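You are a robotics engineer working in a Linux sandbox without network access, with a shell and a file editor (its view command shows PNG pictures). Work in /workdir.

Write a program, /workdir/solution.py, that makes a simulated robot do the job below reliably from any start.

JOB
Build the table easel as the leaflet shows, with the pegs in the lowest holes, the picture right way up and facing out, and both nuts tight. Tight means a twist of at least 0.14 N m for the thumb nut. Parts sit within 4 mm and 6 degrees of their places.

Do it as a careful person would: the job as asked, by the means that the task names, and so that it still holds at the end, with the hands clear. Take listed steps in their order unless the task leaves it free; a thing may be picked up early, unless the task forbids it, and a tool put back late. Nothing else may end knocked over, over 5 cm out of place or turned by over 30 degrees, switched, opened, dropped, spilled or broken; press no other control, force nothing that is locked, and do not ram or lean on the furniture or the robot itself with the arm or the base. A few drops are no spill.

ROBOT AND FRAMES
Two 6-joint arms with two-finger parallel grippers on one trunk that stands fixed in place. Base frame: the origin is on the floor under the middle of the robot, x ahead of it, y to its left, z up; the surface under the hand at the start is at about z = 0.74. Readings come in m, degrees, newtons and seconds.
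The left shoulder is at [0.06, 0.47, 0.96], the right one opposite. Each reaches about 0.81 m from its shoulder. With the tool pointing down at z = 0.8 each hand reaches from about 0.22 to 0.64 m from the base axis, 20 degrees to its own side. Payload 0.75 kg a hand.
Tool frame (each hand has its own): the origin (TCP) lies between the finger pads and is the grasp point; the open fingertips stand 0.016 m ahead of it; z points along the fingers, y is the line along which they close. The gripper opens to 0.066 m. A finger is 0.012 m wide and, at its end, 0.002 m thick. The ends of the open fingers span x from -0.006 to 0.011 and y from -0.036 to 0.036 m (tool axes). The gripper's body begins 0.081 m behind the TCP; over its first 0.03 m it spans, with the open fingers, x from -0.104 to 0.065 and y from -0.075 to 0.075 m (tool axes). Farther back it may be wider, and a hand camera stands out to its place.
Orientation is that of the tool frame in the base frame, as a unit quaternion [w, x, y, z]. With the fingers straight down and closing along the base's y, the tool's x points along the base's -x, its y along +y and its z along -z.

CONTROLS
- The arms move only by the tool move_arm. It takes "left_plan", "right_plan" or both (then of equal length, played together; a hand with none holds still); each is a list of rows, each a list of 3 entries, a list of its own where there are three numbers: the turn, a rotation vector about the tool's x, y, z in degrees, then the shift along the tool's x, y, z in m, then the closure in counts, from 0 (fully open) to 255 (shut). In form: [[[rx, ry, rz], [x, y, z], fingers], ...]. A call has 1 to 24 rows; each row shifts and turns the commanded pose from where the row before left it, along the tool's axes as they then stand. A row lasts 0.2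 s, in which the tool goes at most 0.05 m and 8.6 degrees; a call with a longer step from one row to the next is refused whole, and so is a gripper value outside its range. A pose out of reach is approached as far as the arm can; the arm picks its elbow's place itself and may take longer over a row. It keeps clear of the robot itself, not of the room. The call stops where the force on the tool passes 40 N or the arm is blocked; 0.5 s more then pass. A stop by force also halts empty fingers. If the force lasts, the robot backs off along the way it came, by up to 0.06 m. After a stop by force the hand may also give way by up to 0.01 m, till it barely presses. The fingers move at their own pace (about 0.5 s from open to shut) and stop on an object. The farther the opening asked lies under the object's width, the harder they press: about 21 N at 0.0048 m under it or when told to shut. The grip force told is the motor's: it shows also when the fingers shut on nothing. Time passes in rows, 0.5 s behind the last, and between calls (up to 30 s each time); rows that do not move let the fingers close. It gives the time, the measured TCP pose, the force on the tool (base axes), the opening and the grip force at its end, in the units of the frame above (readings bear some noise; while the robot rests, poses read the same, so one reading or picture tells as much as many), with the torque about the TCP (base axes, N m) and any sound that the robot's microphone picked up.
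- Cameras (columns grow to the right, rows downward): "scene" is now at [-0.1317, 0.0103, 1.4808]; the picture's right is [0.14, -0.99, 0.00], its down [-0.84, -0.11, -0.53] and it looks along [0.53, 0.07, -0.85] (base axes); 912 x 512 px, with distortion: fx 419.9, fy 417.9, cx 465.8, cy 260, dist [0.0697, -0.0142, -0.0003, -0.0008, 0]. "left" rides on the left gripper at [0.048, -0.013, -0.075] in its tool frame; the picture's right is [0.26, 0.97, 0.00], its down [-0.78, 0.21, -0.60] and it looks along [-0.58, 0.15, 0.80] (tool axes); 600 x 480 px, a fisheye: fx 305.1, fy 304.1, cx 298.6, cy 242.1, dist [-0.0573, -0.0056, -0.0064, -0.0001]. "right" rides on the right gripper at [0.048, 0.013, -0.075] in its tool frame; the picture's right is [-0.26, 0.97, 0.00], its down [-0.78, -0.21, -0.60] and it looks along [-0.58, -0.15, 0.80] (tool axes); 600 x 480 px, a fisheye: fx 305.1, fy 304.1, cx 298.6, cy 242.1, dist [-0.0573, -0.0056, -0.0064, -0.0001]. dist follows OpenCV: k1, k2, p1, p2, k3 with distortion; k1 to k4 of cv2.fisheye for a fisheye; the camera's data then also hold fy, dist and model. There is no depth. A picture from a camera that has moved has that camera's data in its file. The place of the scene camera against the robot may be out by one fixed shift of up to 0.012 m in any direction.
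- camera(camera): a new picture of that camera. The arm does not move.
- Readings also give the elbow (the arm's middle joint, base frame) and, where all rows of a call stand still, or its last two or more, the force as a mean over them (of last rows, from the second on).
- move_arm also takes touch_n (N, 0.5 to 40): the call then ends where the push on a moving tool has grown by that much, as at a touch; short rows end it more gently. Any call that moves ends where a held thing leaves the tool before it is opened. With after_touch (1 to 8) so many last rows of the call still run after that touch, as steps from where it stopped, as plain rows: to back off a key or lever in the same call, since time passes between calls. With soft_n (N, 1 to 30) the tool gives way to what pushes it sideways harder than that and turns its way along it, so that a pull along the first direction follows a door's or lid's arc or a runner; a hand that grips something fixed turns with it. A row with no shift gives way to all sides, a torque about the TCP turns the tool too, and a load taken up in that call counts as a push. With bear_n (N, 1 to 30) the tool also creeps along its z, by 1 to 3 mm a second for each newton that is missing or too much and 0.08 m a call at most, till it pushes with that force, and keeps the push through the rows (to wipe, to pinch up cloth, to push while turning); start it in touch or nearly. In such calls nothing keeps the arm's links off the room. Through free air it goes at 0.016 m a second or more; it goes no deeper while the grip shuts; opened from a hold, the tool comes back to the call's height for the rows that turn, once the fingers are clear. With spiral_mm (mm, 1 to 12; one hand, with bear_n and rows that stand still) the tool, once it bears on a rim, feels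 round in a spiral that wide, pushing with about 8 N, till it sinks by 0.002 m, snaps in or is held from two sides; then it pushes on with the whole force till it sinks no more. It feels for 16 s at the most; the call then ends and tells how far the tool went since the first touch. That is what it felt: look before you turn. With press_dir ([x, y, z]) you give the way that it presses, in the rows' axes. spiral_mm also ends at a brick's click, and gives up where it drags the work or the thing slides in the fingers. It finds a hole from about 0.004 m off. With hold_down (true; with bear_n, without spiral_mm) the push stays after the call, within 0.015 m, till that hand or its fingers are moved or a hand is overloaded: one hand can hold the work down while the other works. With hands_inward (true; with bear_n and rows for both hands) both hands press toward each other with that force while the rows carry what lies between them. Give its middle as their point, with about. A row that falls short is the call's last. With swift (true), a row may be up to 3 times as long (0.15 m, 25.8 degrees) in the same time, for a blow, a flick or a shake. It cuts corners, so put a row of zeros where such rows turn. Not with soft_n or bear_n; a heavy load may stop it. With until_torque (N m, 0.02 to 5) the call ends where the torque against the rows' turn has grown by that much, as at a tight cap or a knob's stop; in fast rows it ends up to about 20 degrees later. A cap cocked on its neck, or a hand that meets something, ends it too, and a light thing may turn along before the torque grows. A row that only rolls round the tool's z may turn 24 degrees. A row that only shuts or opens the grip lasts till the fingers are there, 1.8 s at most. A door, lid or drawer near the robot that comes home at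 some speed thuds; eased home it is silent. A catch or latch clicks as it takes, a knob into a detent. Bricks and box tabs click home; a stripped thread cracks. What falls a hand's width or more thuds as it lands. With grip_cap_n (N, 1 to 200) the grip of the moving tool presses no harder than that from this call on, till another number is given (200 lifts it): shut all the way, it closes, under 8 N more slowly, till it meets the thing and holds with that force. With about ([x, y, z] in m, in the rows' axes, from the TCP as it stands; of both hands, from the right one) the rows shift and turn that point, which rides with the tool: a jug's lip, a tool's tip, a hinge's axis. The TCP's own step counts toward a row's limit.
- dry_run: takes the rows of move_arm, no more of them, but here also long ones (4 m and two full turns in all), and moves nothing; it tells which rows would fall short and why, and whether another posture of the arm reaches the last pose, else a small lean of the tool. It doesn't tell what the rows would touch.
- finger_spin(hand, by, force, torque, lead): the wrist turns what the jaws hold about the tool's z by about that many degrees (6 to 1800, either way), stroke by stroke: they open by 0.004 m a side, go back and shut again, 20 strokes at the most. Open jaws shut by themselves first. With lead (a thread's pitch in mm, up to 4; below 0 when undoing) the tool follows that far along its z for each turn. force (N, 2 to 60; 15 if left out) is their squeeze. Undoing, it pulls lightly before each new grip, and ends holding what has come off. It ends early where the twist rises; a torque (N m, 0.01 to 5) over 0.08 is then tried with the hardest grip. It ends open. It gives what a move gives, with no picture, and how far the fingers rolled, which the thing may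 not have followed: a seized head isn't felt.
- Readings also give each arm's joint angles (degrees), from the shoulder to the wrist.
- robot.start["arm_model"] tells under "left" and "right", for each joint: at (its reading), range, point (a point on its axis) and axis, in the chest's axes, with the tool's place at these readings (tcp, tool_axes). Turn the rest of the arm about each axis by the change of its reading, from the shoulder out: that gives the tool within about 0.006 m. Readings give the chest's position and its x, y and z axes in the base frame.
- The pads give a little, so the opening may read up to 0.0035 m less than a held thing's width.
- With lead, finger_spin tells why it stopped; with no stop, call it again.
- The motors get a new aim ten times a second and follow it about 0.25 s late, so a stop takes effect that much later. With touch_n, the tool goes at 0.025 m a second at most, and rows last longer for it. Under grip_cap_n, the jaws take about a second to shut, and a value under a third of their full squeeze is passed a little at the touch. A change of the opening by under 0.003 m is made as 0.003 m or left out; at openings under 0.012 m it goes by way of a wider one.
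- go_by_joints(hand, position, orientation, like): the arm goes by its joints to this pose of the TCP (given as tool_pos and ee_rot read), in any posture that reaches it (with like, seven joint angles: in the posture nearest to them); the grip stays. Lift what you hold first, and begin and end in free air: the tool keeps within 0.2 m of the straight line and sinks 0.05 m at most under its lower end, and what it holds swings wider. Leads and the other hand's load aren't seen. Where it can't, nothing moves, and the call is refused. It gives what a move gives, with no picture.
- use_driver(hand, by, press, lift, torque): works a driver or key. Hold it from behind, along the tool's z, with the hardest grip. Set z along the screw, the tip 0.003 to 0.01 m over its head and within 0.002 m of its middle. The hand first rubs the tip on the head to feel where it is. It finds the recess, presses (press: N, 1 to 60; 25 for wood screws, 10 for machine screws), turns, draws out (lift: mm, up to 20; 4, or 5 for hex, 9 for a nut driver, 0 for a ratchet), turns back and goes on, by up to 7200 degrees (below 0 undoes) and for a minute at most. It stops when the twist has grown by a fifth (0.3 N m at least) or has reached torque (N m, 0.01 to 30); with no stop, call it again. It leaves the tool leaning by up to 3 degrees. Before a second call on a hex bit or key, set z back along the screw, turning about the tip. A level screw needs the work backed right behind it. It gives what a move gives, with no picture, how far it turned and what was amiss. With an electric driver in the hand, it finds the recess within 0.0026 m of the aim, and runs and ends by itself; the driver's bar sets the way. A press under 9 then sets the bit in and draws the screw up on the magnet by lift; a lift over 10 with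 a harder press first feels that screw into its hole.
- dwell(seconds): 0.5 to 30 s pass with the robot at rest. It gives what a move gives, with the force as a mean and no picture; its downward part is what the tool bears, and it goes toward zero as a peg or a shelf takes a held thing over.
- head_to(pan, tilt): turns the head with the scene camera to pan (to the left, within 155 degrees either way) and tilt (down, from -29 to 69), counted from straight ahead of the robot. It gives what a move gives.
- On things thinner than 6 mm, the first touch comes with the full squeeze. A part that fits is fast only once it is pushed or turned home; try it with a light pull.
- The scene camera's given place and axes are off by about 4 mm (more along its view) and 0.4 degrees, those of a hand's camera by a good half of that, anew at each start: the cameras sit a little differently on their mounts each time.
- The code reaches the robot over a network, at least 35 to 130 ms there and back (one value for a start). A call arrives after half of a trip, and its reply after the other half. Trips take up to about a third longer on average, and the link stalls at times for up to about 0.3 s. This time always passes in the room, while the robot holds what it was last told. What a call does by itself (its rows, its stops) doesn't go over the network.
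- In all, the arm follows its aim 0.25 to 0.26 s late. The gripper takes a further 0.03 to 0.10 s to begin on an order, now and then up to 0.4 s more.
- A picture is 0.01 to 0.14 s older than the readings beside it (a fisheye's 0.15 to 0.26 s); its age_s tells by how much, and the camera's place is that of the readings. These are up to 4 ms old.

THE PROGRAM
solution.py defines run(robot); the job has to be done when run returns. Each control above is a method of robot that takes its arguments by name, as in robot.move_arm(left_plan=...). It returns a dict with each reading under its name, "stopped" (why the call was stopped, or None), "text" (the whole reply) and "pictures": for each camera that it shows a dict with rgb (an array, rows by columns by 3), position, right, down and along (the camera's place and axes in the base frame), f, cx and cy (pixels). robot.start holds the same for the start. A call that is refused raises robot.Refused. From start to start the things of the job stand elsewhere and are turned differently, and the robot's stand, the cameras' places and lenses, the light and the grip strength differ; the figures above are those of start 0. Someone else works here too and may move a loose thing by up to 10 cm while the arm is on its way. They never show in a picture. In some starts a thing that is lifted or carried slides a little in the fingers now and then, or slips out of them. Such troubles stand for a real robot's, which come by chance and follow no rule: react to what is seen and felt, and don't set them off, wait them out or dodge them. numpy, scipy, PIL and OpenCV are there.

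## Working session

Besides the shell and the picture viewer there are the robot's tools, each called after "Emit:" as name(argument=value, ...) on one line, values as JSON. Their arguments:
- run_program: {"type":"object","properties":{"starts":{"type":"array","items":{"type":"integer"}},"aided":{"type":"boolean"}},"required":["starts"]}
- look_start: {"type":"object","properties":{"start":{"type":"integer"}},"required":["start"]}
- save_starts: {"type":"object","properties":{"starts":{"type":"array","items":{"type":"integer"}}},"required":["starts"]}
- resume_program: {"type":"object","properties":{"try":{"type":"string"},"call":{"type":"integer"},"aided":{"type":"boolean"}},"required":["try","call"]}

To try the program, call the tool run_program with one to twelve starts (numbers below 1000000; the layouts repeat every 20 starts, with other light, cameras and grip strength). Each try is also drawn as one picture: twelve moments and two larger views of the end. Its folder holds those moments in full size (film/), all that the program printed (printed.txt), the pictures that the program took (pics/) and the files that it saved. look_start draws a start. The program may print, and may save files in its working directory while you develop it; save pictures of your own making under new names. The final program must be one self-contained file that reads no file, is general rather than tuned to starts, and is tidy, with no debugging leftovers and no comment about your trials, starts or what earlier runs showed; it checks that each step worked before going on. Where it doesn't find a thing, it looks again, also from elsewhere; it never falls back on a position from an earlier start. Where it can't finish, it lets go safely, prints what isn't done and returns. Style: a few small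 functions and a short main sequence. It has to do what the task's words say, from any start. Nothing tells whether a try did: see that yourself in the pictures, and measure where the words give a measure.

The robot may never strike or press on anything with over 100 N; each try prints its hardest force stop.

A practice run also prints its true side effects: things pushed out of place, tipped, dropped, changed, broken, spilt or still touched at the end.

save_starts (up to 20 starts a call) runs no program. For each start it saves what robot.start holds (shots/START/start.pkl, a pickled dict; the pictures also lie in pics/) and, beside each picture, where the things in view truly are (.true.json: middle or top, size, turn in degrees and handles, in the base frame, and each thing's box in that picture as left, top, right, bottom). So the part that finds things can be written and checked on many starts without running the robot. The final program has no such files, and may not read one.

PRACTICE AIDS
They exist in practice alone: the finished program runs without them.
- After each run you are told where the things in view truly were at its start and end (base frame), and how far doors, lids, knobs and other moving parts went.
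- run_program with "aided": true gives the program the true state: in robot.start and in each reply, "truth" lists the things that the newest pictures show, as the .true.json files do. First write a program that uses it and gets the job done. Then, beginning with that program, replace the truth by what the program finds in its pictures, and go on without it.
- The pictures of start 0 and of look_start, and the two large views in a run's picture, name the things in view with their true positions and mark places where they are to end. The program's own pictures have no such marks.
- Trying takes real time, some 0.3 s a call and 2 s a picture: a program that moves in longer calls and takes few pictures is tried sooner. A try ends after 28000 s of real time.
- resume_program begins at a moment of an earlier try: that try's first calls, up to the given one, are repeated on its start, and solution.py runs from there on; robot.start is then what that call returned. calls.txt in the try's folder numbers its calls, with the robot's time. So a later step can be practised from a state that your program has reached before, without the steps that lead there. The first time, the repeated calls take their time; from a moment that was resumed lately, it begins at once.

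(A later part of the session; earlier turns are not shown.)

Emit:
run_program(starts=[20,21,22,23,25,27,33,34,35,37,28,31], aided=true)

```text
start 20: the program ran to its end; ended at 1330 s after 675 calls; force stops 8, the hardest at 70 N; side effects: none; picture: runs/031_start20/film.png
truly, at the start (base frame, m): easel upright middle [0.328, 0.215, 0.769], turned -90.0 degrees; ledge peg middle [0.378, 0.393, 0.777], turned -90.0 degrees; easel upright middle [0.328, 0.265, 0.769], turned -90.0 degrees; ledge peg middle [0.378, 0.337, 0.777], turned -90.0 degrees; canvas ledge middle [0.243, -0.215, 0.761], turned -90.0 degrees; flower canvas middle [0.464, -0.215, 0.812], turned -90.0 degrees; canvas clamp bar middle [0.327, -0.215, 0.762], turned -90.0 degrees; easel head rail middle [0.369, -0.235, 0.76], turned 92.0 degrees; blue dipper pot middle [0.445, 0.326, 0.772], turned 108.0 degrees; thumb nut middle [0.315, 0.319, 0.756], turned 177.0 degrees; thumb nut middle [0.325, 0.414, 0.756], turned 87.0 degrees; easel base middle [0.369, 0.05, 0.776], turned -90.0 degrees; easel work board middle [0.339, 0.05, 0.764], turned -90.0 degrees; blue tray middle [0.599, -0.135, 0.752], turned -90.0 degrees; easel leaflet middle [0.629, 0.321, 0.873], turned -95.0 degrees
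truly, at the end (base frame, m): easel upright middle [0.411, -0.012, 0.897], turned 92.0 degrees; ledge peg middle [0.391, 0.108, 0.83], turned -66.0 degrees; easel upright middle [0.407, 0.108, 0.897], turned 92.0 degrees; ledge peg middle [0.395, -0.012, 0.83], turned -88.0 degrees; canvas ledge middle [0.248, -0.214, 0.761], turned -90.0 degrees; flower canvas middle [0.464, -0.215, 0.812], turned -90.0 degrees; canvas clamp bar middle [0.304, -0.153, 0.761], turned -90.0 degrees; easel head rail middle [0.369, -0.234, 0.76], turned 92.0 degrees; blue dipper pot middle [0.297, 0.045, 0.779], turned 66.0 degrees; thumb nut middle [0.315, 0.319, 0.756], turned 177.0 degrees; thumb nut middle [0.325, 0.414, 0.756], turned 87.0 degrees; painted red t-shirt middle [0.327, -0.566, 0.772], its own corners (two of the hem, then the upper outer ends) [[0.248, -0.57, 0.741], [0.32, -0.562, 0.741], [0.376, -0.664, 0.741], [0.272, -0.489, 0.741]], the middle of its top edge [0.411, -0.588, 0.745], 21% lying open; fabric paint middle [0.324, -0.86, 0.831], turned -90.0 degrees; easel leaflet middle [0.629, 0.321, 0.873], turned -95.0 degrees; folded painted t-shirt middle [0.345, -0.855, 0.771], turned -89.0 degrees
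ed one
Trouble with the ledge: the right arm fell short: stopped in row 4 (right hand): the force on the tool passed its limit at 40 N (the readings are from after the stop); the commanded pose is now the measured one.
[535 1005s] !! stopped in row 4 (right hand): the force on the tool passed its limit at 65 N (the readings are from after the stop); the commanded pose is now the measured one
Trouble with the ledge: the right arm fell short: stopped in row 4 (right hand): the force on the tool passed its limit at 65 N (the readings are from after the stop); the commanded pose is now the measured one.
[568 1083s] !! stopped in row 4 (right hand): the force on the tool passed its limit at 40 N (the readings are from after the stop); the commanded pose is now the measured one
Trouble with the ledge: the right arm fell short: stopped in row 4 (right hand): the force on the tool passed its limit at 40 N (the readings are from after the stop); the commanded pose is now the measured one.
[601 1160s] !! stopped in row 4 (right hand): the force on the tool passed its limit at 42 N (the readings are from after the stop); the commanded pose is now the measured one
Trouble with the ledge: the right arm fell short: stopped in row 4 (right hand): the force on the tool passed its limit at 42 N (the readings are from after the stop); the commanded pose is now the measured one.
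[633 1232s] !! stopped in row 4 (right hand): the force on the tool passed its limit at 52 N (the readings are from after the stop); the commanded pose is now the measured one
Trouble with the ledge: the right arm fell short: stopped in row 4 (right hand): the force on the tool passed its limit at 52 N (the readings are from after the stop); the commanded pose is now the measured one.
[667 1317s] !! stopped in row 3 (right hand): the force on the tool passed its limit at 70 N (the readings are from after the stop); the commanded pose is now the measured one
Trouble with the ledge: the right arm fell short: stopped in row 3 (right hand): the force on the tool passed its limit at 70 N (the readings are from after the stop); the commanded pose is now the measured one.
Not done: the ledge could not be put in
Not done: the ledge is not in its place.
Not done: the canvas is not in its place.
Not done: the clamp bar is not in its place.
Not done: the head rail is not in its place.
Not done: a thumb nut is not in its place.
Not done: a thumb nut is not in its place.
[675 1330s] done Mon Dec 28 15:13:10 2026

start 21: the program ran to its end; ended at 2469 s after 1539 calls; force stops 0; side effects: none; picture: runs/031_start21/film.png
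truly, at the start (base frame, m): easel upright middle [0.378, 0.115, 0.769], turned -90.0 degrees; ledge peg middle [0.428, 0.293, 0.777], turned -90.0 degrees; easel upright middle [0.378, 0.165, 0.769], turned -90.0 degrees; ledge peg middle [0.428, 0.237, 0.777], turned -90.0 degrees; canvas ledge middle [0.293, -0.315, 0.761], turned -90.0 degrees; flower canvas middle [0.514, -0.315, 0.812], turned -90.0 degrees; canvas clamp bar middle [0.377, -0.315, 0.762], turned -90.0 degrees; easel head rail middle [0.449, -0.315, 0.764], turned -90.0 degrees; blue dipper pot middle [0.494, 0.347, 0.772], turned -179.0 degrees; thumb nut middle [0.269, 0.249, 0.756], turned 131.0 degrees; thumb nut middle [0.345, 0.314, 0.756], turned -112.0 degrees; easel base middle [0.419, -0.05, 0.776], turned -90.0 degrees; easel work board middle [0.389, -0.05, 0.764], turned -90.0 degrees
truly, at the end (base frame, m): easel upright middle [0.456, -0.11, 0.898], turned -89.0 degrees; easel upright middle [0.454, 0.009, 0.898], turned 90.0 degrees; ledge peg middle [0.441, -0.111, 0.83], turned -84.0 degrees; canvas ledge middle [0.438, -0.051, 0.85], turned -89.0 degrees; flower canvas middle [0.439, -0.051, 0.918], turned -89.0 degrees; canvas clamp bar middle [0.459, -0.05, 0.983], turned -89.0 degrees; easel head rail middle [0.473, -0.051, 1.016], turned -89.0 degrees; blue dipper pot middle [0.345, -0.053, 0.779], turned -155.0 degrees; thumb nut middle [0.473, 0.009, 1.03], turned -64.0 degrees; thumb nut middle [0.475, -0.11, 1.03], turned 152.0 degrees; painted red t-shirt middle [0.377, -0.666, 0.772], its own corners (two of the hem, then the upper outer ends) [[0.298, -0.67, 0.741], [0.37, -0.662, 0.741], [0.426, -0.764, 0.741], [0.322, -0.589, 0.741]], the middle of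 its top edge [0.461, -0.688, 0.745], 21% lying open
[72 188s] ===== pot
[121 260s] ===== up0
[211 394s] ===== up1
[272 493s] ===== peg0
[351 610s] ===== peg1
[414 710s] ===== ledge
[516 911s] ===== canvas
[585 1008s] ===== clamp
[647 1102s] ===== rail
[702 1190s] ===== nut0
[1049 1729s] ===== true Mon Dec 28 15:27:31 2026
[1073 1780s] ===== nut1
Trouble with a thumb nut: it is not where it was.
[1508 2410s] ===== true Mon Dec 28 15:44:06 2026
[1539 2469s] done Mon Dec 28 15:44:55 2026

start 22: the program ran to its end; ended at 2909 s after 1810 calls; force stops 0; side effects: none; picture: runs/031_start22/film.png
truly, at the start (base frame, m): easel upright middle [0.328, 0.115, 0.769], turned -90.0 degrees; ledge peg middle [0.378, 0.293, 0.777], turned -90.0 degrees; easel upright middle [0.328, 0.165, 0.769], turned -90.0 degrees; ledge peg middle [0.378, 0.237, 0.777], turned -90.0 degrees; canvas ledge middle [0.243, -0.315, 0.761], turned -90.0 degrees; flower canvas middle [0.464, -0.315, 0.812], turned -90.0 degrees; canvas clamp bar middle [0.327, -0.315, 0.762], turned -90.0 degrees; easel head rail middle [0.399, -0.315, 0.764], turned -90.0 degrees; blue dipper pot middle [0.467, 0.301, 0.772], turned 24.0 degrees; thumb nut middle [0.311, 0.225, 0.756], turned 127.0 degrees; thumb nut middle [0.326, 0.302, 0.756], turned 162.0 degrees; easel leaflet middle [0.63, 0.222, 0.873], turned -94.0 degrees; easel base middle [0.369, -0.05, 0.776], turned -90.0 degrees; easel work board middle [0.339, -0.05, 0.764], turned -90.0 degrees; blue tray middle [0.599, -0.235, 0.752], turned -90.0 degrees
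truly, at the end (base frame, m): easel upright middle [0.407, -0.11, 0.897], turned -91.0 degrees; easel upright middle [0.409, 0.009, 0.897], turned -91.0 degrees; canvas ledge middle [0.39, -0.05, 0.85], turned -91.0 degrees; flower canvas middle [0.391, -0.048, 0.918], turned -91.0 degrees; canvas clamp bar middle [0.412, -0.05, 0.983], turned -91.0 degrees; easel head rail middle [0.426, -0.051, 1.016], turned -91.0 degrees; blue dipper pot middle [0.297, -0.048, 0.779], turned -98.0 degrees; thumb nut middle [0.429, 0.009, 1.029], turned -171.0 degrees; thumb nut middle [0.426, -0.11, 1.03], turned 146.0 degrees; painted red t-shirt middle [0.327, -0.666, 0.772], its own corners (two of the hem, then the upper outer ends) [[0.248, -0.67, 0.741], [0.32, -0.662, 0.741], [0.376, -0.764, 0.741], [0.272, -0.589, 0.741]], the middle of its top edge [0.411, -0.688, 0.745], 21% lying open
[82 220s] ===== pot
[133 285s] ===== up0
[242 430s] ===== up1
[262 464s] !! stopped in row 12 (left hand): the held thing left the tool; the commanded pose is now the measured one
Trouble with an upright: the left arm fell short: stopped in row 12 (left hand): the held thing left the tool; the commanded pose is now the measured one.
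[358 602s] ===== peg0
[443 714s] ===== peg1
Trouble with a peg: it is not where it was.
Trouble with a peg: it is not where it was.
Trouble with a peg: it is not where it was.
[602 1008s] ===== ledge
[699 1167s] ===== canvas
[762 1265s] ===== clamp
[823 1360s] ===== rail
[876 1441s] ===== nut0
Trouble with a thumb nut: it is not where it was.
[1241 2064s] ===== true Mon Dec 28 15:33:28 2026
[1267 2125s] ===== nut1
Trouble with a thumb nut: no free way for the left arm.
[1774 2842s] ===== true Mon Dec 28 15:53:08 2026
[1810 2908s] done Mon Dec 28 15:54:02 2026

start 23: the program ran to its end; ended at 2816 s after 1875 calls; force stops 0; side effects: none; picture: runs/031_start23/film.png
truly, at the start (base frame, m): easel upright middle [0.428, 0.115, 0.769], turned -90.0 degrees; ledge peg middle [0.478, 0.293, 0.777], turned -90.0 degrees; easel upright middle [0.428, 0.165, 0.769], turned -90.0 degrees; ledge peg middle [0.478, 0.237, 0.777], turned -90.0 degrees; canvas ledge middle [0.312, -0.313, 0.761], turned 93.0 degrees; flower canvas middle [0.564, -0.315, 0.812], turned -90.0 degrees; canvas clamp bar middle [0.427, -0.315, 0.762], turned -90.0 degrees; easel head rail middle [0.499, -0.315, 0.764], turned -90.0 degrees; blue dipper pot middle [0.435, 0.367, 0.768], turned -60.0 degrees; thumb nut middle [0.311, 0.259, 0.756], turned 78.0 degrees; thumb nut middle [0.358, 0.36, 0.751], turned 43.0 degrees; easel base middle [0.469, -0.05, 0.776], turned -90.0 degrees; easel work board middle [0.439, -0.05, 0.764], turned -90.0 degrees; easel leaflet middle [0.758, 0.176, 0.873], turned -94.0 degrees
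truly, at the end (base frame, m): easel upright middle [0.504, -0.11, 0.897], turned -89.0 degrees; ledge peg middle [0.487, 0.009, 0.83], turned -65.0 degrees; easel upright middle [0.503, 0.009, 0.897], turned 90.0 degrees; ledge peg middle [0.488, -0.111, 0.83], turned -85.0 degrees; canvas ledge middle [0.486, -0.051, 0.85], turned -90.0 degrees; flower canvas middle [0.487, -0.052, 0.918], turned -89.0 degrees; canvas clamp bar middle [0.508, -0.051, 0.982], turned -90.0 degrees; easel head rail middle [0.523, -0.051, 1.016], turned -89.0 degrees; blue dipper pot middle [0.392, -0.052, 0.779], turned -152.0 degrees; thumb nut middle [0.524, -0.11, 1.029], turned -3.0 degrees; thumb nut middle [0.524, 0.009, 1.029], turned 125.0 degrees; painted red t-shirt middle [0.427, -0.666, 0.772], its own corners (two of the hem, then the upper outer ends) [[0.348, -0.67, 0.741], [0.42, -0.662, 0.741], [0.476, -0.764, 0.741], [0.372, -0.589, 0.741]], the middle of its top edge [0.511, -0.688, 0.745], 21% lying open
[117 302s] ===== pot
[164 362s] ===== up0
[252 501s] ===== up1
[309 586s] ===== peg0
[387 683s] ===== peg1
[443 764s] ===== ledge
Trouble with the ledge: it binds.
[598 976s] ===== canvas
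Trouble with the canvas: it binds.
[721 1172s] ===== clamp
[784 1260s] ===== rail
[842 1352s] ===== nut0
[1232 1919s] ===== true Mon Dec 28 15:30:35 2026
[1317 2084s] ===== nut1
[1843 2754s] ===== true Mon Dec 28 15:51:34 2026
[1875 2816s] done Mon Dec 28 15:52:21 2026

start 25: the program ran to its end; ended at 3081 s after 2030 calls; force stops 0; side effects: none; picture: runs/031_start25/film.png
truly, at the start (base frame, m): easel upright middle [0.478, 0.115, 0.769], turned -90.0 degrees; ledge peg middle [0.528, 0.293, 0.777], turned -90.0 degrees; easel upright middle [0.478, 0.165, 0.769], turned -90.0 degrees; ledge peg middle [0.528, 0.237, 0.777], turned -90.0 degrees; canvas ledge middle [0.393, -0.315, 0.761], turned -90.0 degrees; flower canvas middle [0.614, -0.315, 0.812], turned -90.0 degrees; canvas clamp bar middle [0.477, -0.315, 0.762], turned -90.0 degrees; easel head rail middle [0.549, -0.315, 0.764], turned -90.0 degrees; blue dipper pot middle [0.563, 0.367, 0.768], turned 116.0 degrees; thumb nut middle [0.361, 0.212, 0.756], turned 100.0 degrees; thumb nut middle [0.472, 0.294, 0.756], turned -156.0 degrees; easel base middle [0.519, -0.05, 0.776], turned -90.0 degrees; easel work board middle [0.489, -0.05, 0.764], turned -90.0 degrees
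truly, at the end (base frame, m): easel upright middle [0.555, -0.115, 0.898], turned -90.0 degrees; easel upright middle [0.555, 0.004, 0.898], turned 90.0 degrees; canvas ledge middle [0.538, -0.056, 0.85], turned -90.0 degrees; flower canvas middle [0.539, -0.056, 0.918], turned -90.0 degrees; canvas clamp bar middle [0.559, -0.056, 0.983], turned -90.0 degrees; easel head rail middle [0.573, -0.055, 1.016], turned -89.0 degrees; blue dipper pot middle [0.444, -0.056, 0.779], turned 115.0 degrees; thumb nut middle [0.574, 0.004, 1.03], turned -107.0 degrees; thumb nut middle [0.574, -0.115, 1.03], turned 71.0 degrees; painted red t-shirt middle [0.477, -0.666, 0.772], its own corners (two of the hem, then the upper outer ends) [[0.398, -0.67, 0.741], [0.47, -0.662, 0.741], [0.526, -0.764, 0.741], [0.422, -0.589, 0.741]], the middle of its top edge [0.561, -0.688, 0.745], 21% lying open
[104 276s] ===== pot
[163 361s] ===== up0
[255 501s] ===== up1
[324 597s] ===== peg0
[398 692s] ===== peg1
[459 788s] ===== ledge
[565 962s] ===== canvas
Trouble with the canvas: the fingers do not get at it.
[673 1129s] ===== clamp
[766 1288s] ===== rail
[844 1434s] ===== nut0
[863 1472s] !! stopped in row 9 (left hand): the held thing left the tool; the commanded pose is now the measured one
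Trouble with a thumb nut: the left arm fell short: stopped in row 9 (left hand): the held thing left the tool; the commanded pose is now the measured one.
[1328 2151s] ===== true Mon Dec 28 15:35:12 2026
[1352 2201s] ===== nut1
[1995 3003s] ===== true Mon Dec 28 15:55:19 2026
[2030 3080s] done Mon Dec 28 15:56:16 2026

start 27: the program ran to its end; ended at 2789 s after 1828 calls; force stops 0; side effects: none; picture: runs/031_start27/film.png
truly, at the start (base frame, m): easel upright middle [0.478, 0.115, 0.769], turned -90.0 degrees; ledge peg middle [0.528, 0.293, 0.777], turned -90.0 degrees; easel upright middle [0.478, 0.165, 0.769], turned -90.0 degrees; ledge peg middle [0.528, 0.237, 0.777], turned -90.0 degrees; canvas ledge middle [0.393, -0.315, 0.761], turned -90.0 degrees; flower canvas middle [0.614, -0.315, 0.812], turned -90.0 degrees; canvas clamp bar middle [0.477, -0.315, 0.762], turned -90.0 degrees; easel head rail middle [0.557, -0.256, 0.762], turned 76.0 degrees; blue dipper pot middle [0.595, 0.224, 0.772], turned 82.0 degrees; thumb nut middle [0.359, 0.269, 0.756], turned -147.0 degrees; thumb nut middle [0.395, 0.32, 0.756], turned 148.0 degrees; easel base middle [0.519, -0.05, 0.776], turned -90.0 degrees; easel work board middle [0.489, -0.05, 0.764], turned -90.0 degrees
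truly, at the end (base frame, m): easel upright middle [0.553, -0.111, 0.897], turned -90.0 degrees; ledge peg middle [0.537, 0.008, 0.83], turned -88.0 degrees; easel upright middle [0.553, 0.008, 0.897], turned 90.0 degrees; ledge peg middle [0.536, -0.111, 0.83], turned -86.0 degrees; canvas ledge middle [0.535, -0.051, 0.85], turned -90.0 degrees; flower canvas middle [0.539, -0.05, 0.918], turned -90.0 degrees; canvas clamp bar middle [0.557, -0.051, 0.983], turned -90.0 degrees; easel head rail middle [0.571, -0.051, 1.016], turned 91.0 degrees; blue dipper pot middle [0.441, -0.051, 0.779], turned 39.0 degrees; thumb nut middle [0.573, -0.111, 1.03], turned -86.0 degrees; thumb nut middle [0.573, 0.008, 1.029], turned 92.0 degrees; painted red t-shirt middle [0.477, -0.666, 0.772], its own corners (two of the hem, then the upper outer ends) [[0.398, -0.67, 0.741], [0.47, -0.662, 0.741], [0.526, -0.764, 0.741], [0.422, -0.589, 0.741]], the middle of its top edge [0.561, -0.688, 0.745], 21% lying open
[70 182s] ===== pot
[122 250s] ===== up0
[211 393s] ===== up1
[276 487s] ===== peg0
[353 586s] ===== peg1
[410 670s] ===== ledge
[508 849s] ===== canvas
[578 946s] ===== clamp
[636 1038s] ===== rail
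[695 1128s] ===== nut0
[1137 1776s] ===== true Mon Dec 28 15:27:13 2026
[1225 1958s] ===== nut1
[1793 2705s] ===== true Mon Dec 28 15:49:20 2026
[1828 2789s] done Mon Dec 28 15:50:22 2026

start 33: the program ran to its end; ended at 1723 s after 1009 calls; force stops 0; side effects: none; picture: runs/031_start33/film.png
truly, at the start (base frame, m): easel upright middle [0.478, 0.115, 0.769], turned -90.0 degrees; ledge peg middle [0.528, 0.293, 0.777], turned -90.0 degrees; easel upright middle [0.478, 0.165, 0.769], turned -90.0 degrees; ledge peg middle [0.528, 0.237, 0.777], turned -90.0 degrees; canvas ledge middle [0.393, -0.315, 0.761], turned -90.0 degrees; flower canvas middle [0.614, -0.315, 0.812], turned -90.0 degrees; canvas clamp bar middle [0.477, -0.315, 0.762], turned -90.0 degrees; easel head rail middle [0.539, -0.293, 0.764], turned -88.0 degrees; blue dipper pot middle [0.603, 0.327, 0.772], turned -50.0 degrees; thumb nut middle [0.42, 0.218, 0.756], turned 83.0 degrees; thumb nut middle [0.385, 0.362, 0.749], turned 35.0 degrees; easel base middle [0.519, -0.05, 0.776], turned -90.0 degrees; easel work board middle [0.489, -0.05, 0.764], turned -90.0 degrees
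truly, at the end (base frame, m): easel upright middle [0.581, -0.117, 0.897], turned -84.0 degrees; ledge peg middle [0.552, -0.001, 0.83], turned -81.0 degrees; easel upright middle [0.568, 0.001, 0.897], turned 96.0 degrees; ledge peg middle [0.564, -0.119, 0.83], turned -65.0 degrees; canvas ledge middle [0.377, 0.289, 0.761], turned -157.0 degrees; flower canvas middle [0.614, -0.315, 0.812], turned -90.0 degrees; canvas clamp bar middle [0.478, -0.315, 0.762], turned -90.0 degrees; easel head rail middle [0.539, -0.293, 0.764], turned -88.0 degrees; blue dipper pot middle [0.464, -0.07, 0.779], turned -15.0 degrees; thumb nut middle [0.42, 0.218, 0.756], turned 83.0 degrees; thumb nut middle [0.384, 0.368, 0.747], turned 33.0 degrees; painted red t-shirt middle [0.477, -0.666, 0.772], its own corners (two of the hem, then the upper outer ends) [[0.398, -0.67, 0.741], [0.47, -0.662, 0.741], [0.526, -0.764, 0.741], [0.422, -0.589, 0.741]], the middle of its top edge [0.561, -0.688, 0.745], 21% lying open
[77 200s] ===== pot
[128 270s] ===== up0
[220 413s] ===== up1
[291 514s] ===== peg0
Trouble with a peg: it has turned in the fingers.
Trouble with a peg: no grasp serves.
Trouble with a peg: it has to be laid elsewhere first.
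Trouble with a peg: no grasp serves.
Trouble with a peg: the left arm does not reach.
[620 1013s] ===== peg1
[687 1105s] ===== ledge
Trouble with the ledge: it pushes the easel along.
Trouble with the ledge: no grasp serves.
Trouble with the ledge: it has to be laid elsewhere first.
Trouble with the ledge: no grasp serves.
Trouble with the ledge: it has to be laid elsewhere first.
Trouble with the ledge: no grasp serves.
Trouble with the ledge: it has to be laid elsewhere first.
Trouble with the ledge: no grasp serves.
Not done: the ledge could not be put in
Not done: the ledge is not in its place.
Not done: the canvas is not in its place.
Not done: the clamp bar is not in its place.
Not done: the head rail is not in its place.
Not done: a thumb nut is not in its place.
Not done: a thumb nut is not in its place.
[1009 1723s] done Mon Dec 28 15:23:46 2026

start 34: the program ran to its end; ended at 1370 s after 760 calls; force stops 0; side effects: none; picture: runs/031_start34/film.png
truly, at the start (base frame, m): easel upright middle [0.378, 0.215, 0.769], turned -90.0 degrees; ledge peg middle [0.428, 0.393, 0.777], turned -90.0 degrees; easel upright middle [0.378, 0.265, 0.769], turned -90.0 degrees; ledge peg middle [0.428, 0.337, 0.777], turned -90.0 degrees; canvas ledge middle [0.281, -0.247, 0.761], turned 94.0 degrees; flower canvas middle [0.514, -0.215, 0.812], turned -90.0 degrees; canvas clamp bar middle [0.377, -0.215, 0.762], turned -90.0 degrees; easel head rail middle [0.449, -0.215, 0.764], turned -90.0 degrees; blue dipper pot middle [0.304, 0.432, 0.772], turned -80.0 degrees; thumb nut middle [0.295, 0.337, 0.756], turned -82.0 degrees; thumb nut middle [0.244, 0.411, 0.756], turned 117.0 degrees; easel base middle [0.419, 0.05, 0.776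], turned -90.0 degrees; easel work board middle [0.389, 0.05, 0.764], turned -90.0 degrees; easel leaflet middle [0.717, 0.256, 0.873], turned -104.0 degrees
truly, at the end (base frame, m): easel upright middle [0.453, -0.011, 0.898], turned 91.0 degrees; easel upright middle [0.451, 0.109, 0.898], turned 91.0 degrees; ledge peg middle [0.437, -0.011, 0.83], turned -85.0 degrees; canvas ledge middle [0.434, 0.049, 0.85], turned -89.0 degrees; flower canvas middle [0.436, 0.048, 0.918], turned -89.0 degrees; canvas clamp bar middle [0.406, -0.21, 0.762], turned -96.0 degrees; easel head rail middle [0.454, -0.216, 0.764], turned -99.0 degrees; blue dipper pot middle [0.342, 0.048, 0.779], turned -37.0 degrees; thumb nut middle [0.295, 0.337, 0.756], turned -82.0 degrees; thumb nut middle [0.244, 0.411, 0.756], turned 117.0 degrees; painted red t-shirt middle [0.377, -0.566, 0.772], its own corners (two of the hem, then the upper outer ends) [[0.298, -0.57, 0.741], [0.37, -0.562, 0.741], [0.426, -0.664, 0.741], [0.322, -0.489, 0.741]], the middle of its top edge [0.461, -0.588, 0.745], 21% lying open; fabric paint middle [0.374, -0.86, 0.831], turned -90.0 degrees
[70 189s] ===== pot
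[118 249s] ===== up0
[177 335s] ===== up1
[234 421s] ===== peg0
[298 520s] ===== peg1
[355 608s] ===== ledge
Trouble with the ledge: it binds.
[525 873s] ===== canvas
[591 970s] ===== clamp
[611 1011s] !! stopped in row 5 (right hand): the held thing left the tool; the commanded pose is now the measured one
Trouble with the clamp bar: the right arm fell short: stopped in row 5 (right hand): the held thing left the tool; the commanded pose is now the measured one.
Trouble with the clamp bar: no grasp serves.
Trouble with the clamp bar: no grasp serves.
Trouble with the clamp bar: no grasp serves.
Trouble with the clamp bar: no grasp serves.
Trouble with the clamp bar: no grasp serves.
Trouble with the clamp bar: no grasp serves.
Trouble with the clamp bar: no grasp serves.
Not done: the clamp bar could not be put in
Not done: the clamp bar is not in its place.
Not done: the head rail is not in its place.
Not done: a thumb nut is not in its place.
Not done: a thumb nut is not in its place.
[760 1370s] done Mon Dec 28 15:14:20 2026

start 35: the program ran to its end; ended at 2926 s after 1847 calls; force stops 0; side effects: none; picture: runs/031_start35/film.png
truly, at the start (base frame, m): easel upright middle [0.428, 0.115, 0.769], turned -90.0 degrees; ledge peg middle [0.478, 0.293, 0.777], turned -90.0 degrees; easel upright middle [0.428, 0.165, 0.769], turned -90.0 degrees; ledge peg middle [0.478, 0.237, 0.777], turned -90.0 degrees; canvas ledge middle [0.323, -0.368, 0.761], turned 84.0 degrees; flower canvas middle [0.564, -0.315, 0.812], turned -90.0 degrees; canvas clamp bar middle [0.427, -0.315, 0.762], turned -90.0 degrees; easel head rail middle [0.499, -0.315, 0.764], turned -90.0 degrees; blue dipper pot middle [0.503, 0.364, 0.769], turned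 -30.0 degrees; thumb nut middle [0.436, 0.232, 0.756], turned 89.0 degrees; thumb nut middle [0.373, 0.364, 0.753], turned 175.0 degrees; easel base middle [0.469, -0.05, 0.776], turned -90.0 degrees; easel work board middle [0.439, -0.05, 0.764], turned -90.0 degrees; easel leaflet middle [0.777, 0.202, 0.873], turned -99.0 degrees
truly, at the end (base frame, m): easel upright middle [0.49, -0.11, 0.897], turned -95.0 degrees; easel upright middle [0.5, 0.009, 0.897], turned 85.0 degrees; canvas ledge middle [0.477, -0.049, 0.85], turned -95.0 degrees; flower canvas middle [0.481, -0.047, 0.918], turned -95.0 degrees; canvas clamp bar middle [0.499, -0.051, 0.983], turned -95.0 degrees; easel head rail middle [0.513, -0.053, 1.016], turned -95.0 degrees; blue dipper pot middle [0.385, -0.041, 0.779], turned -21.0 degrees; thumb nut middle [0.509, -0.111, 1.029], turned -157.0 degrees; thumb nut middle [0.52, 0.007, 1.029], turned -69.0 degrees; painted red t-shirt middle [0.427, -0.666, 0.772], its own corners (two of the hem, then the upper outer ends) [[0.348, -0.67, 0.741], [0.42, -0.662, 0.741], [0.476, -0.764, 0.741], [0.372, -0.589, 0.741]], the middle of its top edge [0.511, -0.688, 0.745], 21% lying open
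[88 224s] ===== pot
[144 305s] ===== up0
[237 455s] ===== up1
[300 553s] ===== peg0
Trouble with a peg: the left arm does not reach.
Trouble with a peg: no grasp serves.
Trouble with a peg: it has to be laid elsewhere first.
Trouble with a peg: no grasp serves.
Trouble with a peg: it has turned in the fingers.
Trouble with a peg: no grasp serves.
[687 1185s] ===== peg1
[752 1282s] ===== ledge
[829 1399s] ===== canvas
[900 1492s] ===== clamp
[959 1577s] ===== rail
[1011 1659s] ===== nut0
[1383 2225s] ===== true Mon Dec 28 15:36:07 2026
[1413 2294s] ===== nut1
[1814 2857s] ===== true Mon Dec 28 15:50:49 2026
Not done: a peg is not in its place.
[1847 2926s] done Mon Dec 28 15:51:42 2026

start 37: the program ran to its end; ended at 2746 s after 1676 calls; force stops 0; side effects: none; picture: runs/031_start37/film.png
truly, at the start (base frame, m): easel upright middle [0.378, 0.115, 0.769], turned -90.0 degrees; ledge peg middle [0.428, 0.293, 0.777], turned -90.0 degrees; easel upright middle [0.378, 0.165, 0.769], turned -90.0 degrees; ledge peg middle [0.428, 0.237, 0.777], turned -90.0 degrees; canvas ledge middle [0.293, -0.315, 0.761], turned -90.0 degrees; flower canvas middle [0.514, -0.315, 0.812], turned -90.0 degrees; canvas clamp bar middle [0.377, -0.315, 0.762], turned -90.0 degrees; easel head rail middle [0.449, -0.315, 0.764], turned -90.0 degrees; blue dipper pot middle [0.473, 0.362, 0.769], turned 143.0 degrees; thumb nut middle [0.246, 0.254, 0.756], turned -114.0 degrees; thumb nut middle [0.327, 0.359, 0.749], turned -73.0 degrees; easel base middle [0.419, -0.05, 0.776], turned -90.0 degrees; easel work board middle [0.389, -0.05, 0.764], turned -90.0 degrees; easel leaflet middle [0.74, 0.114, 0.873], turned -91.0 degrees; blue tray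 middle [0.649, -0.235, 0.752], turned -90.0 degrees
truly, at the end (base frame, m): easel upright middle [0.463, -0.113, 0.897], turned -90.0 degrees; ledge peg middle [0.446, 0.006, 0.83], turned -85.0 degrees; easel upright middle [0.462, 0.006, 0.897], turned 90.0 degrees; ledge peg middle [0.447, -0.113, 0.83], turned -84.0 degrees; canvas ledge middle [0.444, -0.053, 0.85], turned -90.0 degrees; flower canvas middle [0.447, -0.052, 0.918], turned -90.0 degrees; canvas clamp bar middle [0.467, -0.053, 0.983], turned -90.0 degrees; easel head rail middle [0.481, -0.053, 1.016], turned -89.0 degrees; blue dipper pot middle [0.351, -0.055, 0.779], turned 100.0 degrees; thumb nut middle [0.482, -0.112, 1.029], turned 139.0 degrees; thumb nut middle [0.482, 0.007, 1.029], turned 26.0 degrees; painted red t-shirt middle [0.377, -0.666, 0.772], its own corners (two of the hem, then the upper outer ends) [[0.298, -0.67, 0.741], [0.37, -0.662, 0.741], [0.426, -0.764, 0.741], [0.322, -0.589, 0.741]], the middle of its top edge [0.461, -0.688, 0.745], 21% lying open
[98 253s] ===== pot
[142 316s] ===== up0
[233 475s] ===== up1
[296 579s] ===== peg0
[385 692s] ===== peg1
[471 811s] ===== ledge
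[568 978s] ===== canvas
[634 1070s] ===== clamp
Trouble with the clamp bar: it is not where it was.
[756 1324s] ===== rail
[810 1413s] ===== nut0
[1203 2019s] ===== true Mon Dec 28 15:31:29 2026
[1228 2074s] ===== nut1
[1641 2656s] ===== true Mon Dec 28 15:46:56 2026
[1676 2745s] done Mon Dec 28 15:47:54 2026

start 28: the program ran to its end; ended at 2655 s after 1548 calls; force stops 0; side effects: none; picture: runs/031_start28/film.png
truly, at the start (base frame, m): easel upright middle [0.328, 0.165, 0.769], turned -90.0 degrees; ledge peg middle [0.378, 0.343, 0.777], turned -90.0 degrees; easel upright middle [0.328, 0.215, 0.769], turned -90.0 degrees; ledge peg middle [0.378, 0.287, 0.777], turned -90.0 degrees; canvas ledge middle [0.243, -0.265, 0.761], turned -90.0 degrees; flower canvas middle [0.464, -0.265, 0.812], turned -90.0 degrees; canvas clamp bar middle [0.327, -0.265, 0.762], turned -90.0 degrees; easel head rail middle [0.399, -0.265, 0.764], turned -90.0 degrees; blue dipper pot middle [0.471, 0.411, 0.769], turned -144.0 degrees; thumb nut middle [0.323, 0.276, 0.756], turned -116.0 degrees; thumb nut middle [0.273, 0.384, 0.756], turned -69.0 degrees; easel base middle [0.369, 0.0, 0.776], turned -90.0 degrees; easel work board middle [0.339, 0.0, 0.764], turned -90.0 degrees; easel leaflet middle [0.651, 0.213, 0.873], turned -96.0 degrees; blue tray middle [0.599, -0.185, 0.752], turned -90.0 degrees
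truly, at the end (base frame, m): easel upright middle [0.409, -0.059, 0.898], turned 91.0 degrees; easel upright middle [0.407, 0.06, 0.897], turned 91.0 degrees; ledge peg middle [0.393, -0.06, 0.83], turned -85.0 degrees; canvas ledge middle [0.39, 0.001, 0.85], turned -89.0 degrees; flower canvas middle [0.393, 0.0, 0.918], turned -89.0 degrees; canvas clamp bar middle [0.412, 0.001, 0.983], turned -89.0 degrees; easel head rail middle [0.426, 0.001, 1.016], turned -89.0 degrees; blue dipper pot middle [0.298, -0.002, 0.779], turned 148.0 degrees; thumb nut middle [0.428, -0.058, 1.03], turned -5.0 degrees; thumb nut middle [0.426, 0.061, 1.029], turned -153.0 degrees; painted red t-shirt middle [0.327, -0.616, 0.772], its own corners (two of the hem, then the upper outer ends) [[0.248, -0.62, 0.741], [0.32, -0.612, 0.741], [0.376, -0.714, 0.741], [0.272, -0.539, 0.741]], the middle of its top edge [0.411, -0.638, 0.745], 21% lying open
[80 207s] ===== pot
[135 279s] ===== up0
[192 367s] ===== up1
[254 474s] ===== peg0
[341 601s] ===== peg1
[408 707s] ===== ledge
[418 745s] !! None
Trouble with the ledge: the right arm fell short: out of reach.
[446 815s] !! None
Trouble with the ledge: the right arm fell short: out of reach.
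[481 891s] !! stopped in row 9 (right hand): the held thing left the tool; the commanded pose is now the measured one
Trouble with the ledge: the right arm fell short: stopped in row 9 (right hand): the held thing left the tool; the commanded pose is now the measured one.
[509 968s] !! None
Trouble with the ledge: the right arm fell short: out of reach.
[540 1038s] !! None
Trouble with the ledge: the right arm fell short: out of reach.
[656 1246s] ===== canvas
[722 1349s] ===== clamp
[779 1438s] ===== rail
[829 1516s] ===== nut0
[1147 2013s] ===== true Mon Dec 28 15:31:42 2026
[1173 2073s] ===== nut1
[1518 2596s] ===== true Mon Dec 28 15:45:12 2026
[1548 2655s] done Mon Dec 28 15:46:04 2026

start 31: the program ran to its end; ended at 2880 s after 2001 calls; force stops 0; side effects: none; picture: runs/031_start31/film.png
truly, at the start (base frame, m): easel upright middle [0.478, 0.115, 0.769], turned -90.0 degrees; ledge peg middle [0.528, 0.293, 0.777], turned -90.0 degrees; easel upright middle [0.478, 0.165, 0.769], turned -90.0 degrees; ledge peg middle [0.528, 0.237, 0.777], turned -90.0 degrees; canvas ledge middle [0.385, -0.331, 0.761], turned -104.0 degrees; flower canvas middle [0.614, -0.315, 0.812], turned -90.0 degrees; canvas clamp bar middle [0.477, -0.315, 0.762], turned -90.0 degrees; easel head rail middle [0.549, -0.315, 0.764], turned -90.0 degrees; blue dipper pot middle [0.596, 0.296, 0.772], turned 81.0 degrees; thumb nut middle [0.373, 0.219, 0.756], turned -52.0 degrees; thumb nut middle [0.481, 0.258, 0.756], turned -157.0 degrees; easel base middle [0.519, -0.05, 0.776], turned -90.0 degrees; easel work board middle [0.489, -0.05, 0.764], turned -90.0 degrees
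truly, at the end (base frame, m): easel upright middle [0.558, -0.114, 0.897], turned -90.0 degrees; ledge peg middle [0.543, 0.005, 0.83], turned -90.0 degrees; easel upright middle [0.559, 0.005, 0.897], turned 90.0 degrees; ledge peg middle [0.542, -0.114, 0.83], turned -87.0 degrees; canvas ledge middle [0.541, -0.054, 0.85], turned -90.0 degrees; flower canvas middle [0.544, -0.053, 0.918], turned -91.0 degrees; canvas clamp bar middle [0.562, -0.054, 0.983], turned -90.0 degrees; easel head rail middle [0.576, -0.055, 1.016], turned -90.0 degrees; blue dipper pot middle [0.447, -0.054, 0.779], turned 33.0 degrees; thumb nut middle [0.578, 0.005, 1.03], turned 132.0 degrees; thumb nut middle [0.577, -0.114, 1.03], turned -87.0 degrees; painted red t-shirt middle [0.477, -0.666, 0.772], its own corners (two of the hem, then the upper outer ends) [[0.398, -0.67, 0.741], [0.47, -0.662, 0.741], [0.526, -0.764, 0.741], [0.422, -0.589, 0.741]], the middle of its top edge [0.561, -0.688, 0.745], 21% lying open
[73 198s] ===== pot
[127 266s] ===== up0
[219 398s] ===== up1
[284 488s] ===== peg0
[358 583s] ===== peg1
[422 671s] ===== ledge
[529 862s] ===== canvas
[604 957s] ===== clamp
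[704 1133s] ===== rail
[795 1286s] ===== nut0
[1260 1915s] ===== true Mon Dec 28 15:32:03 2026
[1283 1959s] ===== nut1
[1966 2805s] ===== true Mon Dec 28 15:54:15 2026
[2001 2880s] done Mon Dec 28 15:55:06 2026
```

```bash
cd /workdir/runs; for r in 031_start20 031_start28; do echo == $r; sed -n '/===== ledge/,/===== canvas/p' $r/log.txt | sed 's/array//g' | cut -c1-210 | head -42; done
```

```text
== 031_start20
[420 714s] ===== ledge Mon Dec 28 14:59:22 2026 cpu 178 rss 303
[420 714s] plan ledge 28.1 [('right', ([-10.,   0.,   6.]), ([ 0.,  0., -1.])), ('left', ([-10.,  42.,   8.]), ([ 0. , -0.9, -0.4]))]
[430 761s] look ['r'] ledge 0.97
[434 765s] look ['r'] ledge 0.96
[435 767s] !! stopped in row 4 (right hand): the force on the tool passed its limit at 44 N (the readings are from after the stop); the commanded pose is now the measured one ['stopped in row 4 (right hand): th
[435 767s] TROUBLE the right arm fell short: stopped in row 4 (right hand): the force on the tool passed its limit at 44 N (the readings are from after the stop); the commanded pose is now the measured one
[454 802s] look ['l', 'r'] ledge 0.87
[454 802s] plan ledge 27.3 [('right', ([-10.,   0.,   6.]), ([ 0.,  0., -1.])), ('left', ([-10.,  57.,   8.]), ([ 0. , -1. , -0.3]))]
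[462 837s] look ['r'] ledge 0.94
[468 843s] look ['r'] ledge 0.92
[469 846s] !! stopped in row 4 (right hand): the force on the tool passed its limit at 45 N (the readings are from after the stop); the commanded pose is now the measured one ['stopped in row 4 (right hand): th
[469 846s] TROUBLE the right arm fell short: stopped in row 4 (right hand): the force on the tool passed its limit at 45 N (the readings are from after the stop); the commanded pose is now the measured one
[488 881s] look ['l', 'r'] ledge 0.96
[488 881s] plan ledge 28.1 [('right', ([-10.,   0.,   6.]), ([ 0.,  0., -1.])), ('left', ([-10.,  42.,   8.]), ([ 0. , -0.9, -0.4]))]
[499 926s] look ['r'] ledge 0.96
[502 929s] look ['r'] ledge 0.96
[503 931s] !! stopped in row 4 (right hand): the force on the tool passed its limit at 40 N (the readings are from after the stop); the commanded pose is now the measured one ['stopped in row 4 (right hand): th
[503 931s] TROUBLE the right arm fell short: stopped in row 4 (right hand): the force on the tool passed its limit at 40 N (the readings are from after the stop); the commanded pose is now the measured one
[522 965s] look ['l', 'r'] ledge 0.92
[522 965s] plan ledge 29.2 [('right', ([-11.,   0.,   7.]), ([-0.1,  0. , -1. ])), ('left', ([-10.,  27.,   8.]), ([ 0. , -1. , -0.3]))]
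[531 1000s] look ['r'] ledge 0.97
[534 1003s] look ['r'] ledge 0.96
[535 1005s] !! stopped in row 4 (right hand): the force on the tool passed its limit at 65 N (the readings are from after the stop); the commanded pose is now the measured one ['stopped in row 4 (right hand): t
[535 1005s] TROUBLE the right arm fell short: stopped in row 4 (right hand): the force on the tool passed its limit at 65 N (the readings are from after the stop); the commanded pose is now the measured one
[554 1039s] look ['l', 'r'] ledge 0.93
[554 1039s] plan ledge 29.0 [('right', ([-10.,   0.,   6.]), ([ 0.,  0., -1.])), ('left', ([-10.,  73.,   7.]), ([ 0. , -0.8, -0.6]))]
[562 1076s] look ['r'] ledge 0.97
[567 1081s] look ['r'] ledge 0.94
[568 1083s] !! stopped in row 4 (right hand): the force on the tool passed its limit at 40 N (the readings are from after the stop); the commanded pose is now the measured one ['stopped in row 4 (right hand): t
[568 1083s] TROUBLE the right arm fell short: stopped in row 4 (right hand): the force on the tool passed its limit at 40 N (the readings are from after the stop); the commanded pose is now the measured one
[587 1116s] look ['l', 'r'] ledge 0.96
[587 1116s] plan ledge 27.7 [('right', ([-10., -15.,   6.]), ([ 0.,  0., -1.])), ('left', ([-10.,  42.,   8.]), ([ 0. , -1. , -0.3]))]
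[596 1154s] look ['r'] ledge 0.96
[600 1157s] look ['r'] ledge 0.96
[601 1160s] !! stopped in row 4 (right hand): the force on the tool passed its limit at 42 N (the readings are from after the stop); the commanded pose is now the measured one ['stopped in row 4 (right hand): t
[601 1160s] TROUBLE the right arm fell short: stopped in row 4 (right hand): the force on the tool passed its limit at 42 N (the readings are from after the stop); the commanded pose is now the measured one
[620 1192s] look ['l', 'r'] ledge 0.94
[620 1192s] plan ledge 28.1 [('right', ([-10., -15.,   6.]), ([ 0.,  0., -1.])), ('left', ([-10.,  27.,   8.]), ([ 0. , -1. , -0.3]))]
[628 1226s] look ['r'] ledge 0.92
[632 1229s] look ['r'] ledge 0.96
[633 1232s] !! stopped in row 4 (right hand): the force on the tool passed its limit at 52 N (the readings are from after the stop); the commanded pose is now the measured one ['stopped in row 4 (right hand): t
[633 1232s] TROUBLE the right arm fell short: stopped in row 4 (right hand): the force on the tool passed its limit at 52 N (the readings are from after the stop); the commanded pose is now the measured one
== 031_start28
[408 707s] ===== ledge Mon Dec 28 14:59:31 2026 cpu 176 rss 309
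[408 707s] plan ledge 29.6 [('right', ([-10.,  15.,   6.]), ([ 0.,  0., -1.])), ('left', ([-10.,  42.,   8.]), ([ 0. , -1. , -0.3]))]
[417 743s] look ['r'] ledge 0.97
[418 745s] !! None ["right hand out of reach, approached as far as the arm can: row 5 (row 5: the arm would meet the robot's body; short by 0.004 m and 0.0 degrees)"]
[418 745s] TROUBLE the right arm fell short: out of reach
[437 780s] look ['l', 'r'] ledge 0.91
[437 780s] plan ledge 29.9 [('right', ([-10.,  30.,   6.]), ([ 0.,  0., -1.])), ('left', ([-10.,  87.,   8.]), ([ 0. , -0.9, -0.4]))]
[445 813s] look ['r'] ledge 0.96
[446 815s] !! None ["right hand out of reach, approached as far as the arm can: row 4 (row 4: the arm would meet the robot's body; short by 0.004 m and 0.0 degrees)"]
[446 815s] TROUBLE the right arm fell short: out of reach
[465 849s] look ['l', 'r'] ledge 0.97
[465 849s] plan ledge 31.4 [('right', ([-11.,   0.,   7.]), ([-0.1,  0. , -1. ])), ('left', ([-10.,  72.,   8.]), ([ 0. , -0.9, -0.4]))]
[473 880s] look ['r'] ledge 0.96
[476 883s] look ['r'] ledge 0.98
[481 891s] !! stopped in row 9 (right hand): the held thing left the tool; the commanded pose is now the measured one ['stopped in row 9 (right hand): the held thing left the tool; the commanded pose is now the
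[481 891s] TROUBLE the right arm fell short: stopped in row 9 (right hand): the held thing left the tool; the commanded pose is now the measured one
[498 926s] look ['l', 'r'] ledge 0.86
[498 926s] plan ledge 29.7 [('right', ([-10.,  15.,   6.]), ([ 0.,  0., -1.])), ('left', ([-10.,  42.,   8.]), ([ 0. , -0.9, -0.4]))]
[508 966s] look ['r'] ledge 0.98
[509 968s] !! None ["right hand out of reach, approached as far as the arm can: row 5 (row 5: the arm would meet the robot's body; short by 0.007 m and 0.0 degrees)"]
[509 968s] TROUBLE the right arm fell short: out of reach
[528 1002s] look ['l', 'r'] ledge 0.93
[528 1002s] plan ledge 30.3 [('right', ([-10.,  15.,   6.]), ([ 0.,  0., -1.])), ('left', ([-10.,  87.,   8.]), ([ 0. , -1. , -0.3]))]
[536 1033s] look ['r'] ledge 0.87
[539 1036s] look ['r'] ledge 0.85
[540 1038s] !! None ["right hand out of reach, approached as far as the arm can: row 3 (row 3: the arm would meet the robot's body; short by 0.006 m and 0.0 degrees)"]
[540 1038s] TROUBLE the right arm fell short: out of reach
[559 1073s] look ['l', 'r'] ledge 0.94
[559 1073s] plan ledge 31.4 [('right', ([-11.,   0.,   7.]), ([-0.1,  0. , -1. ])), ('left', ([-10.,  42.,   8.]), ([ 0. , -0.9, -0.4]))]
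[567 1100s] look ['r'] ledge 0.96
[570 1103s] look ['r'] ledge 0.93
[577 1111s] look ['r'] ledge 0.94
[589 1144s] look ['l', 'r'] ledge 0.73
[594 1150s] look ['l', 'r'] ledge 0.78
[602 1160s] look ['l'] ledge 0.82
[618 1205s] look ['l', 'r'] base 0.87 easel 0.80 up0 0.83 up1 0.91 ledge 0.80
[618 1205s]    seen 225.3 [-0.84 -0.46] [ 0.45 -0.55 -0.52] base [36.85 -1.78  1.03]
[623 1210s] look ['l', 'r'] base 0.87 easel 0.81 up0 0.83 up1 0.92 ledge 0.77
[623 1210s]    seen 200.8 [0.47 0.27] [ 0.61  0.16 -0.85] base [37.   -1.72  0.98]
[623 1210s]    at 200.8 [0.47 0.27]
[624 1212s]    fk 190.7 [-0.37  1.09]
[627 1213s] look ['l', 'r'] base 0.85 easel 0.81 up0 0.91 up1 0.93 ledge 0.77
```

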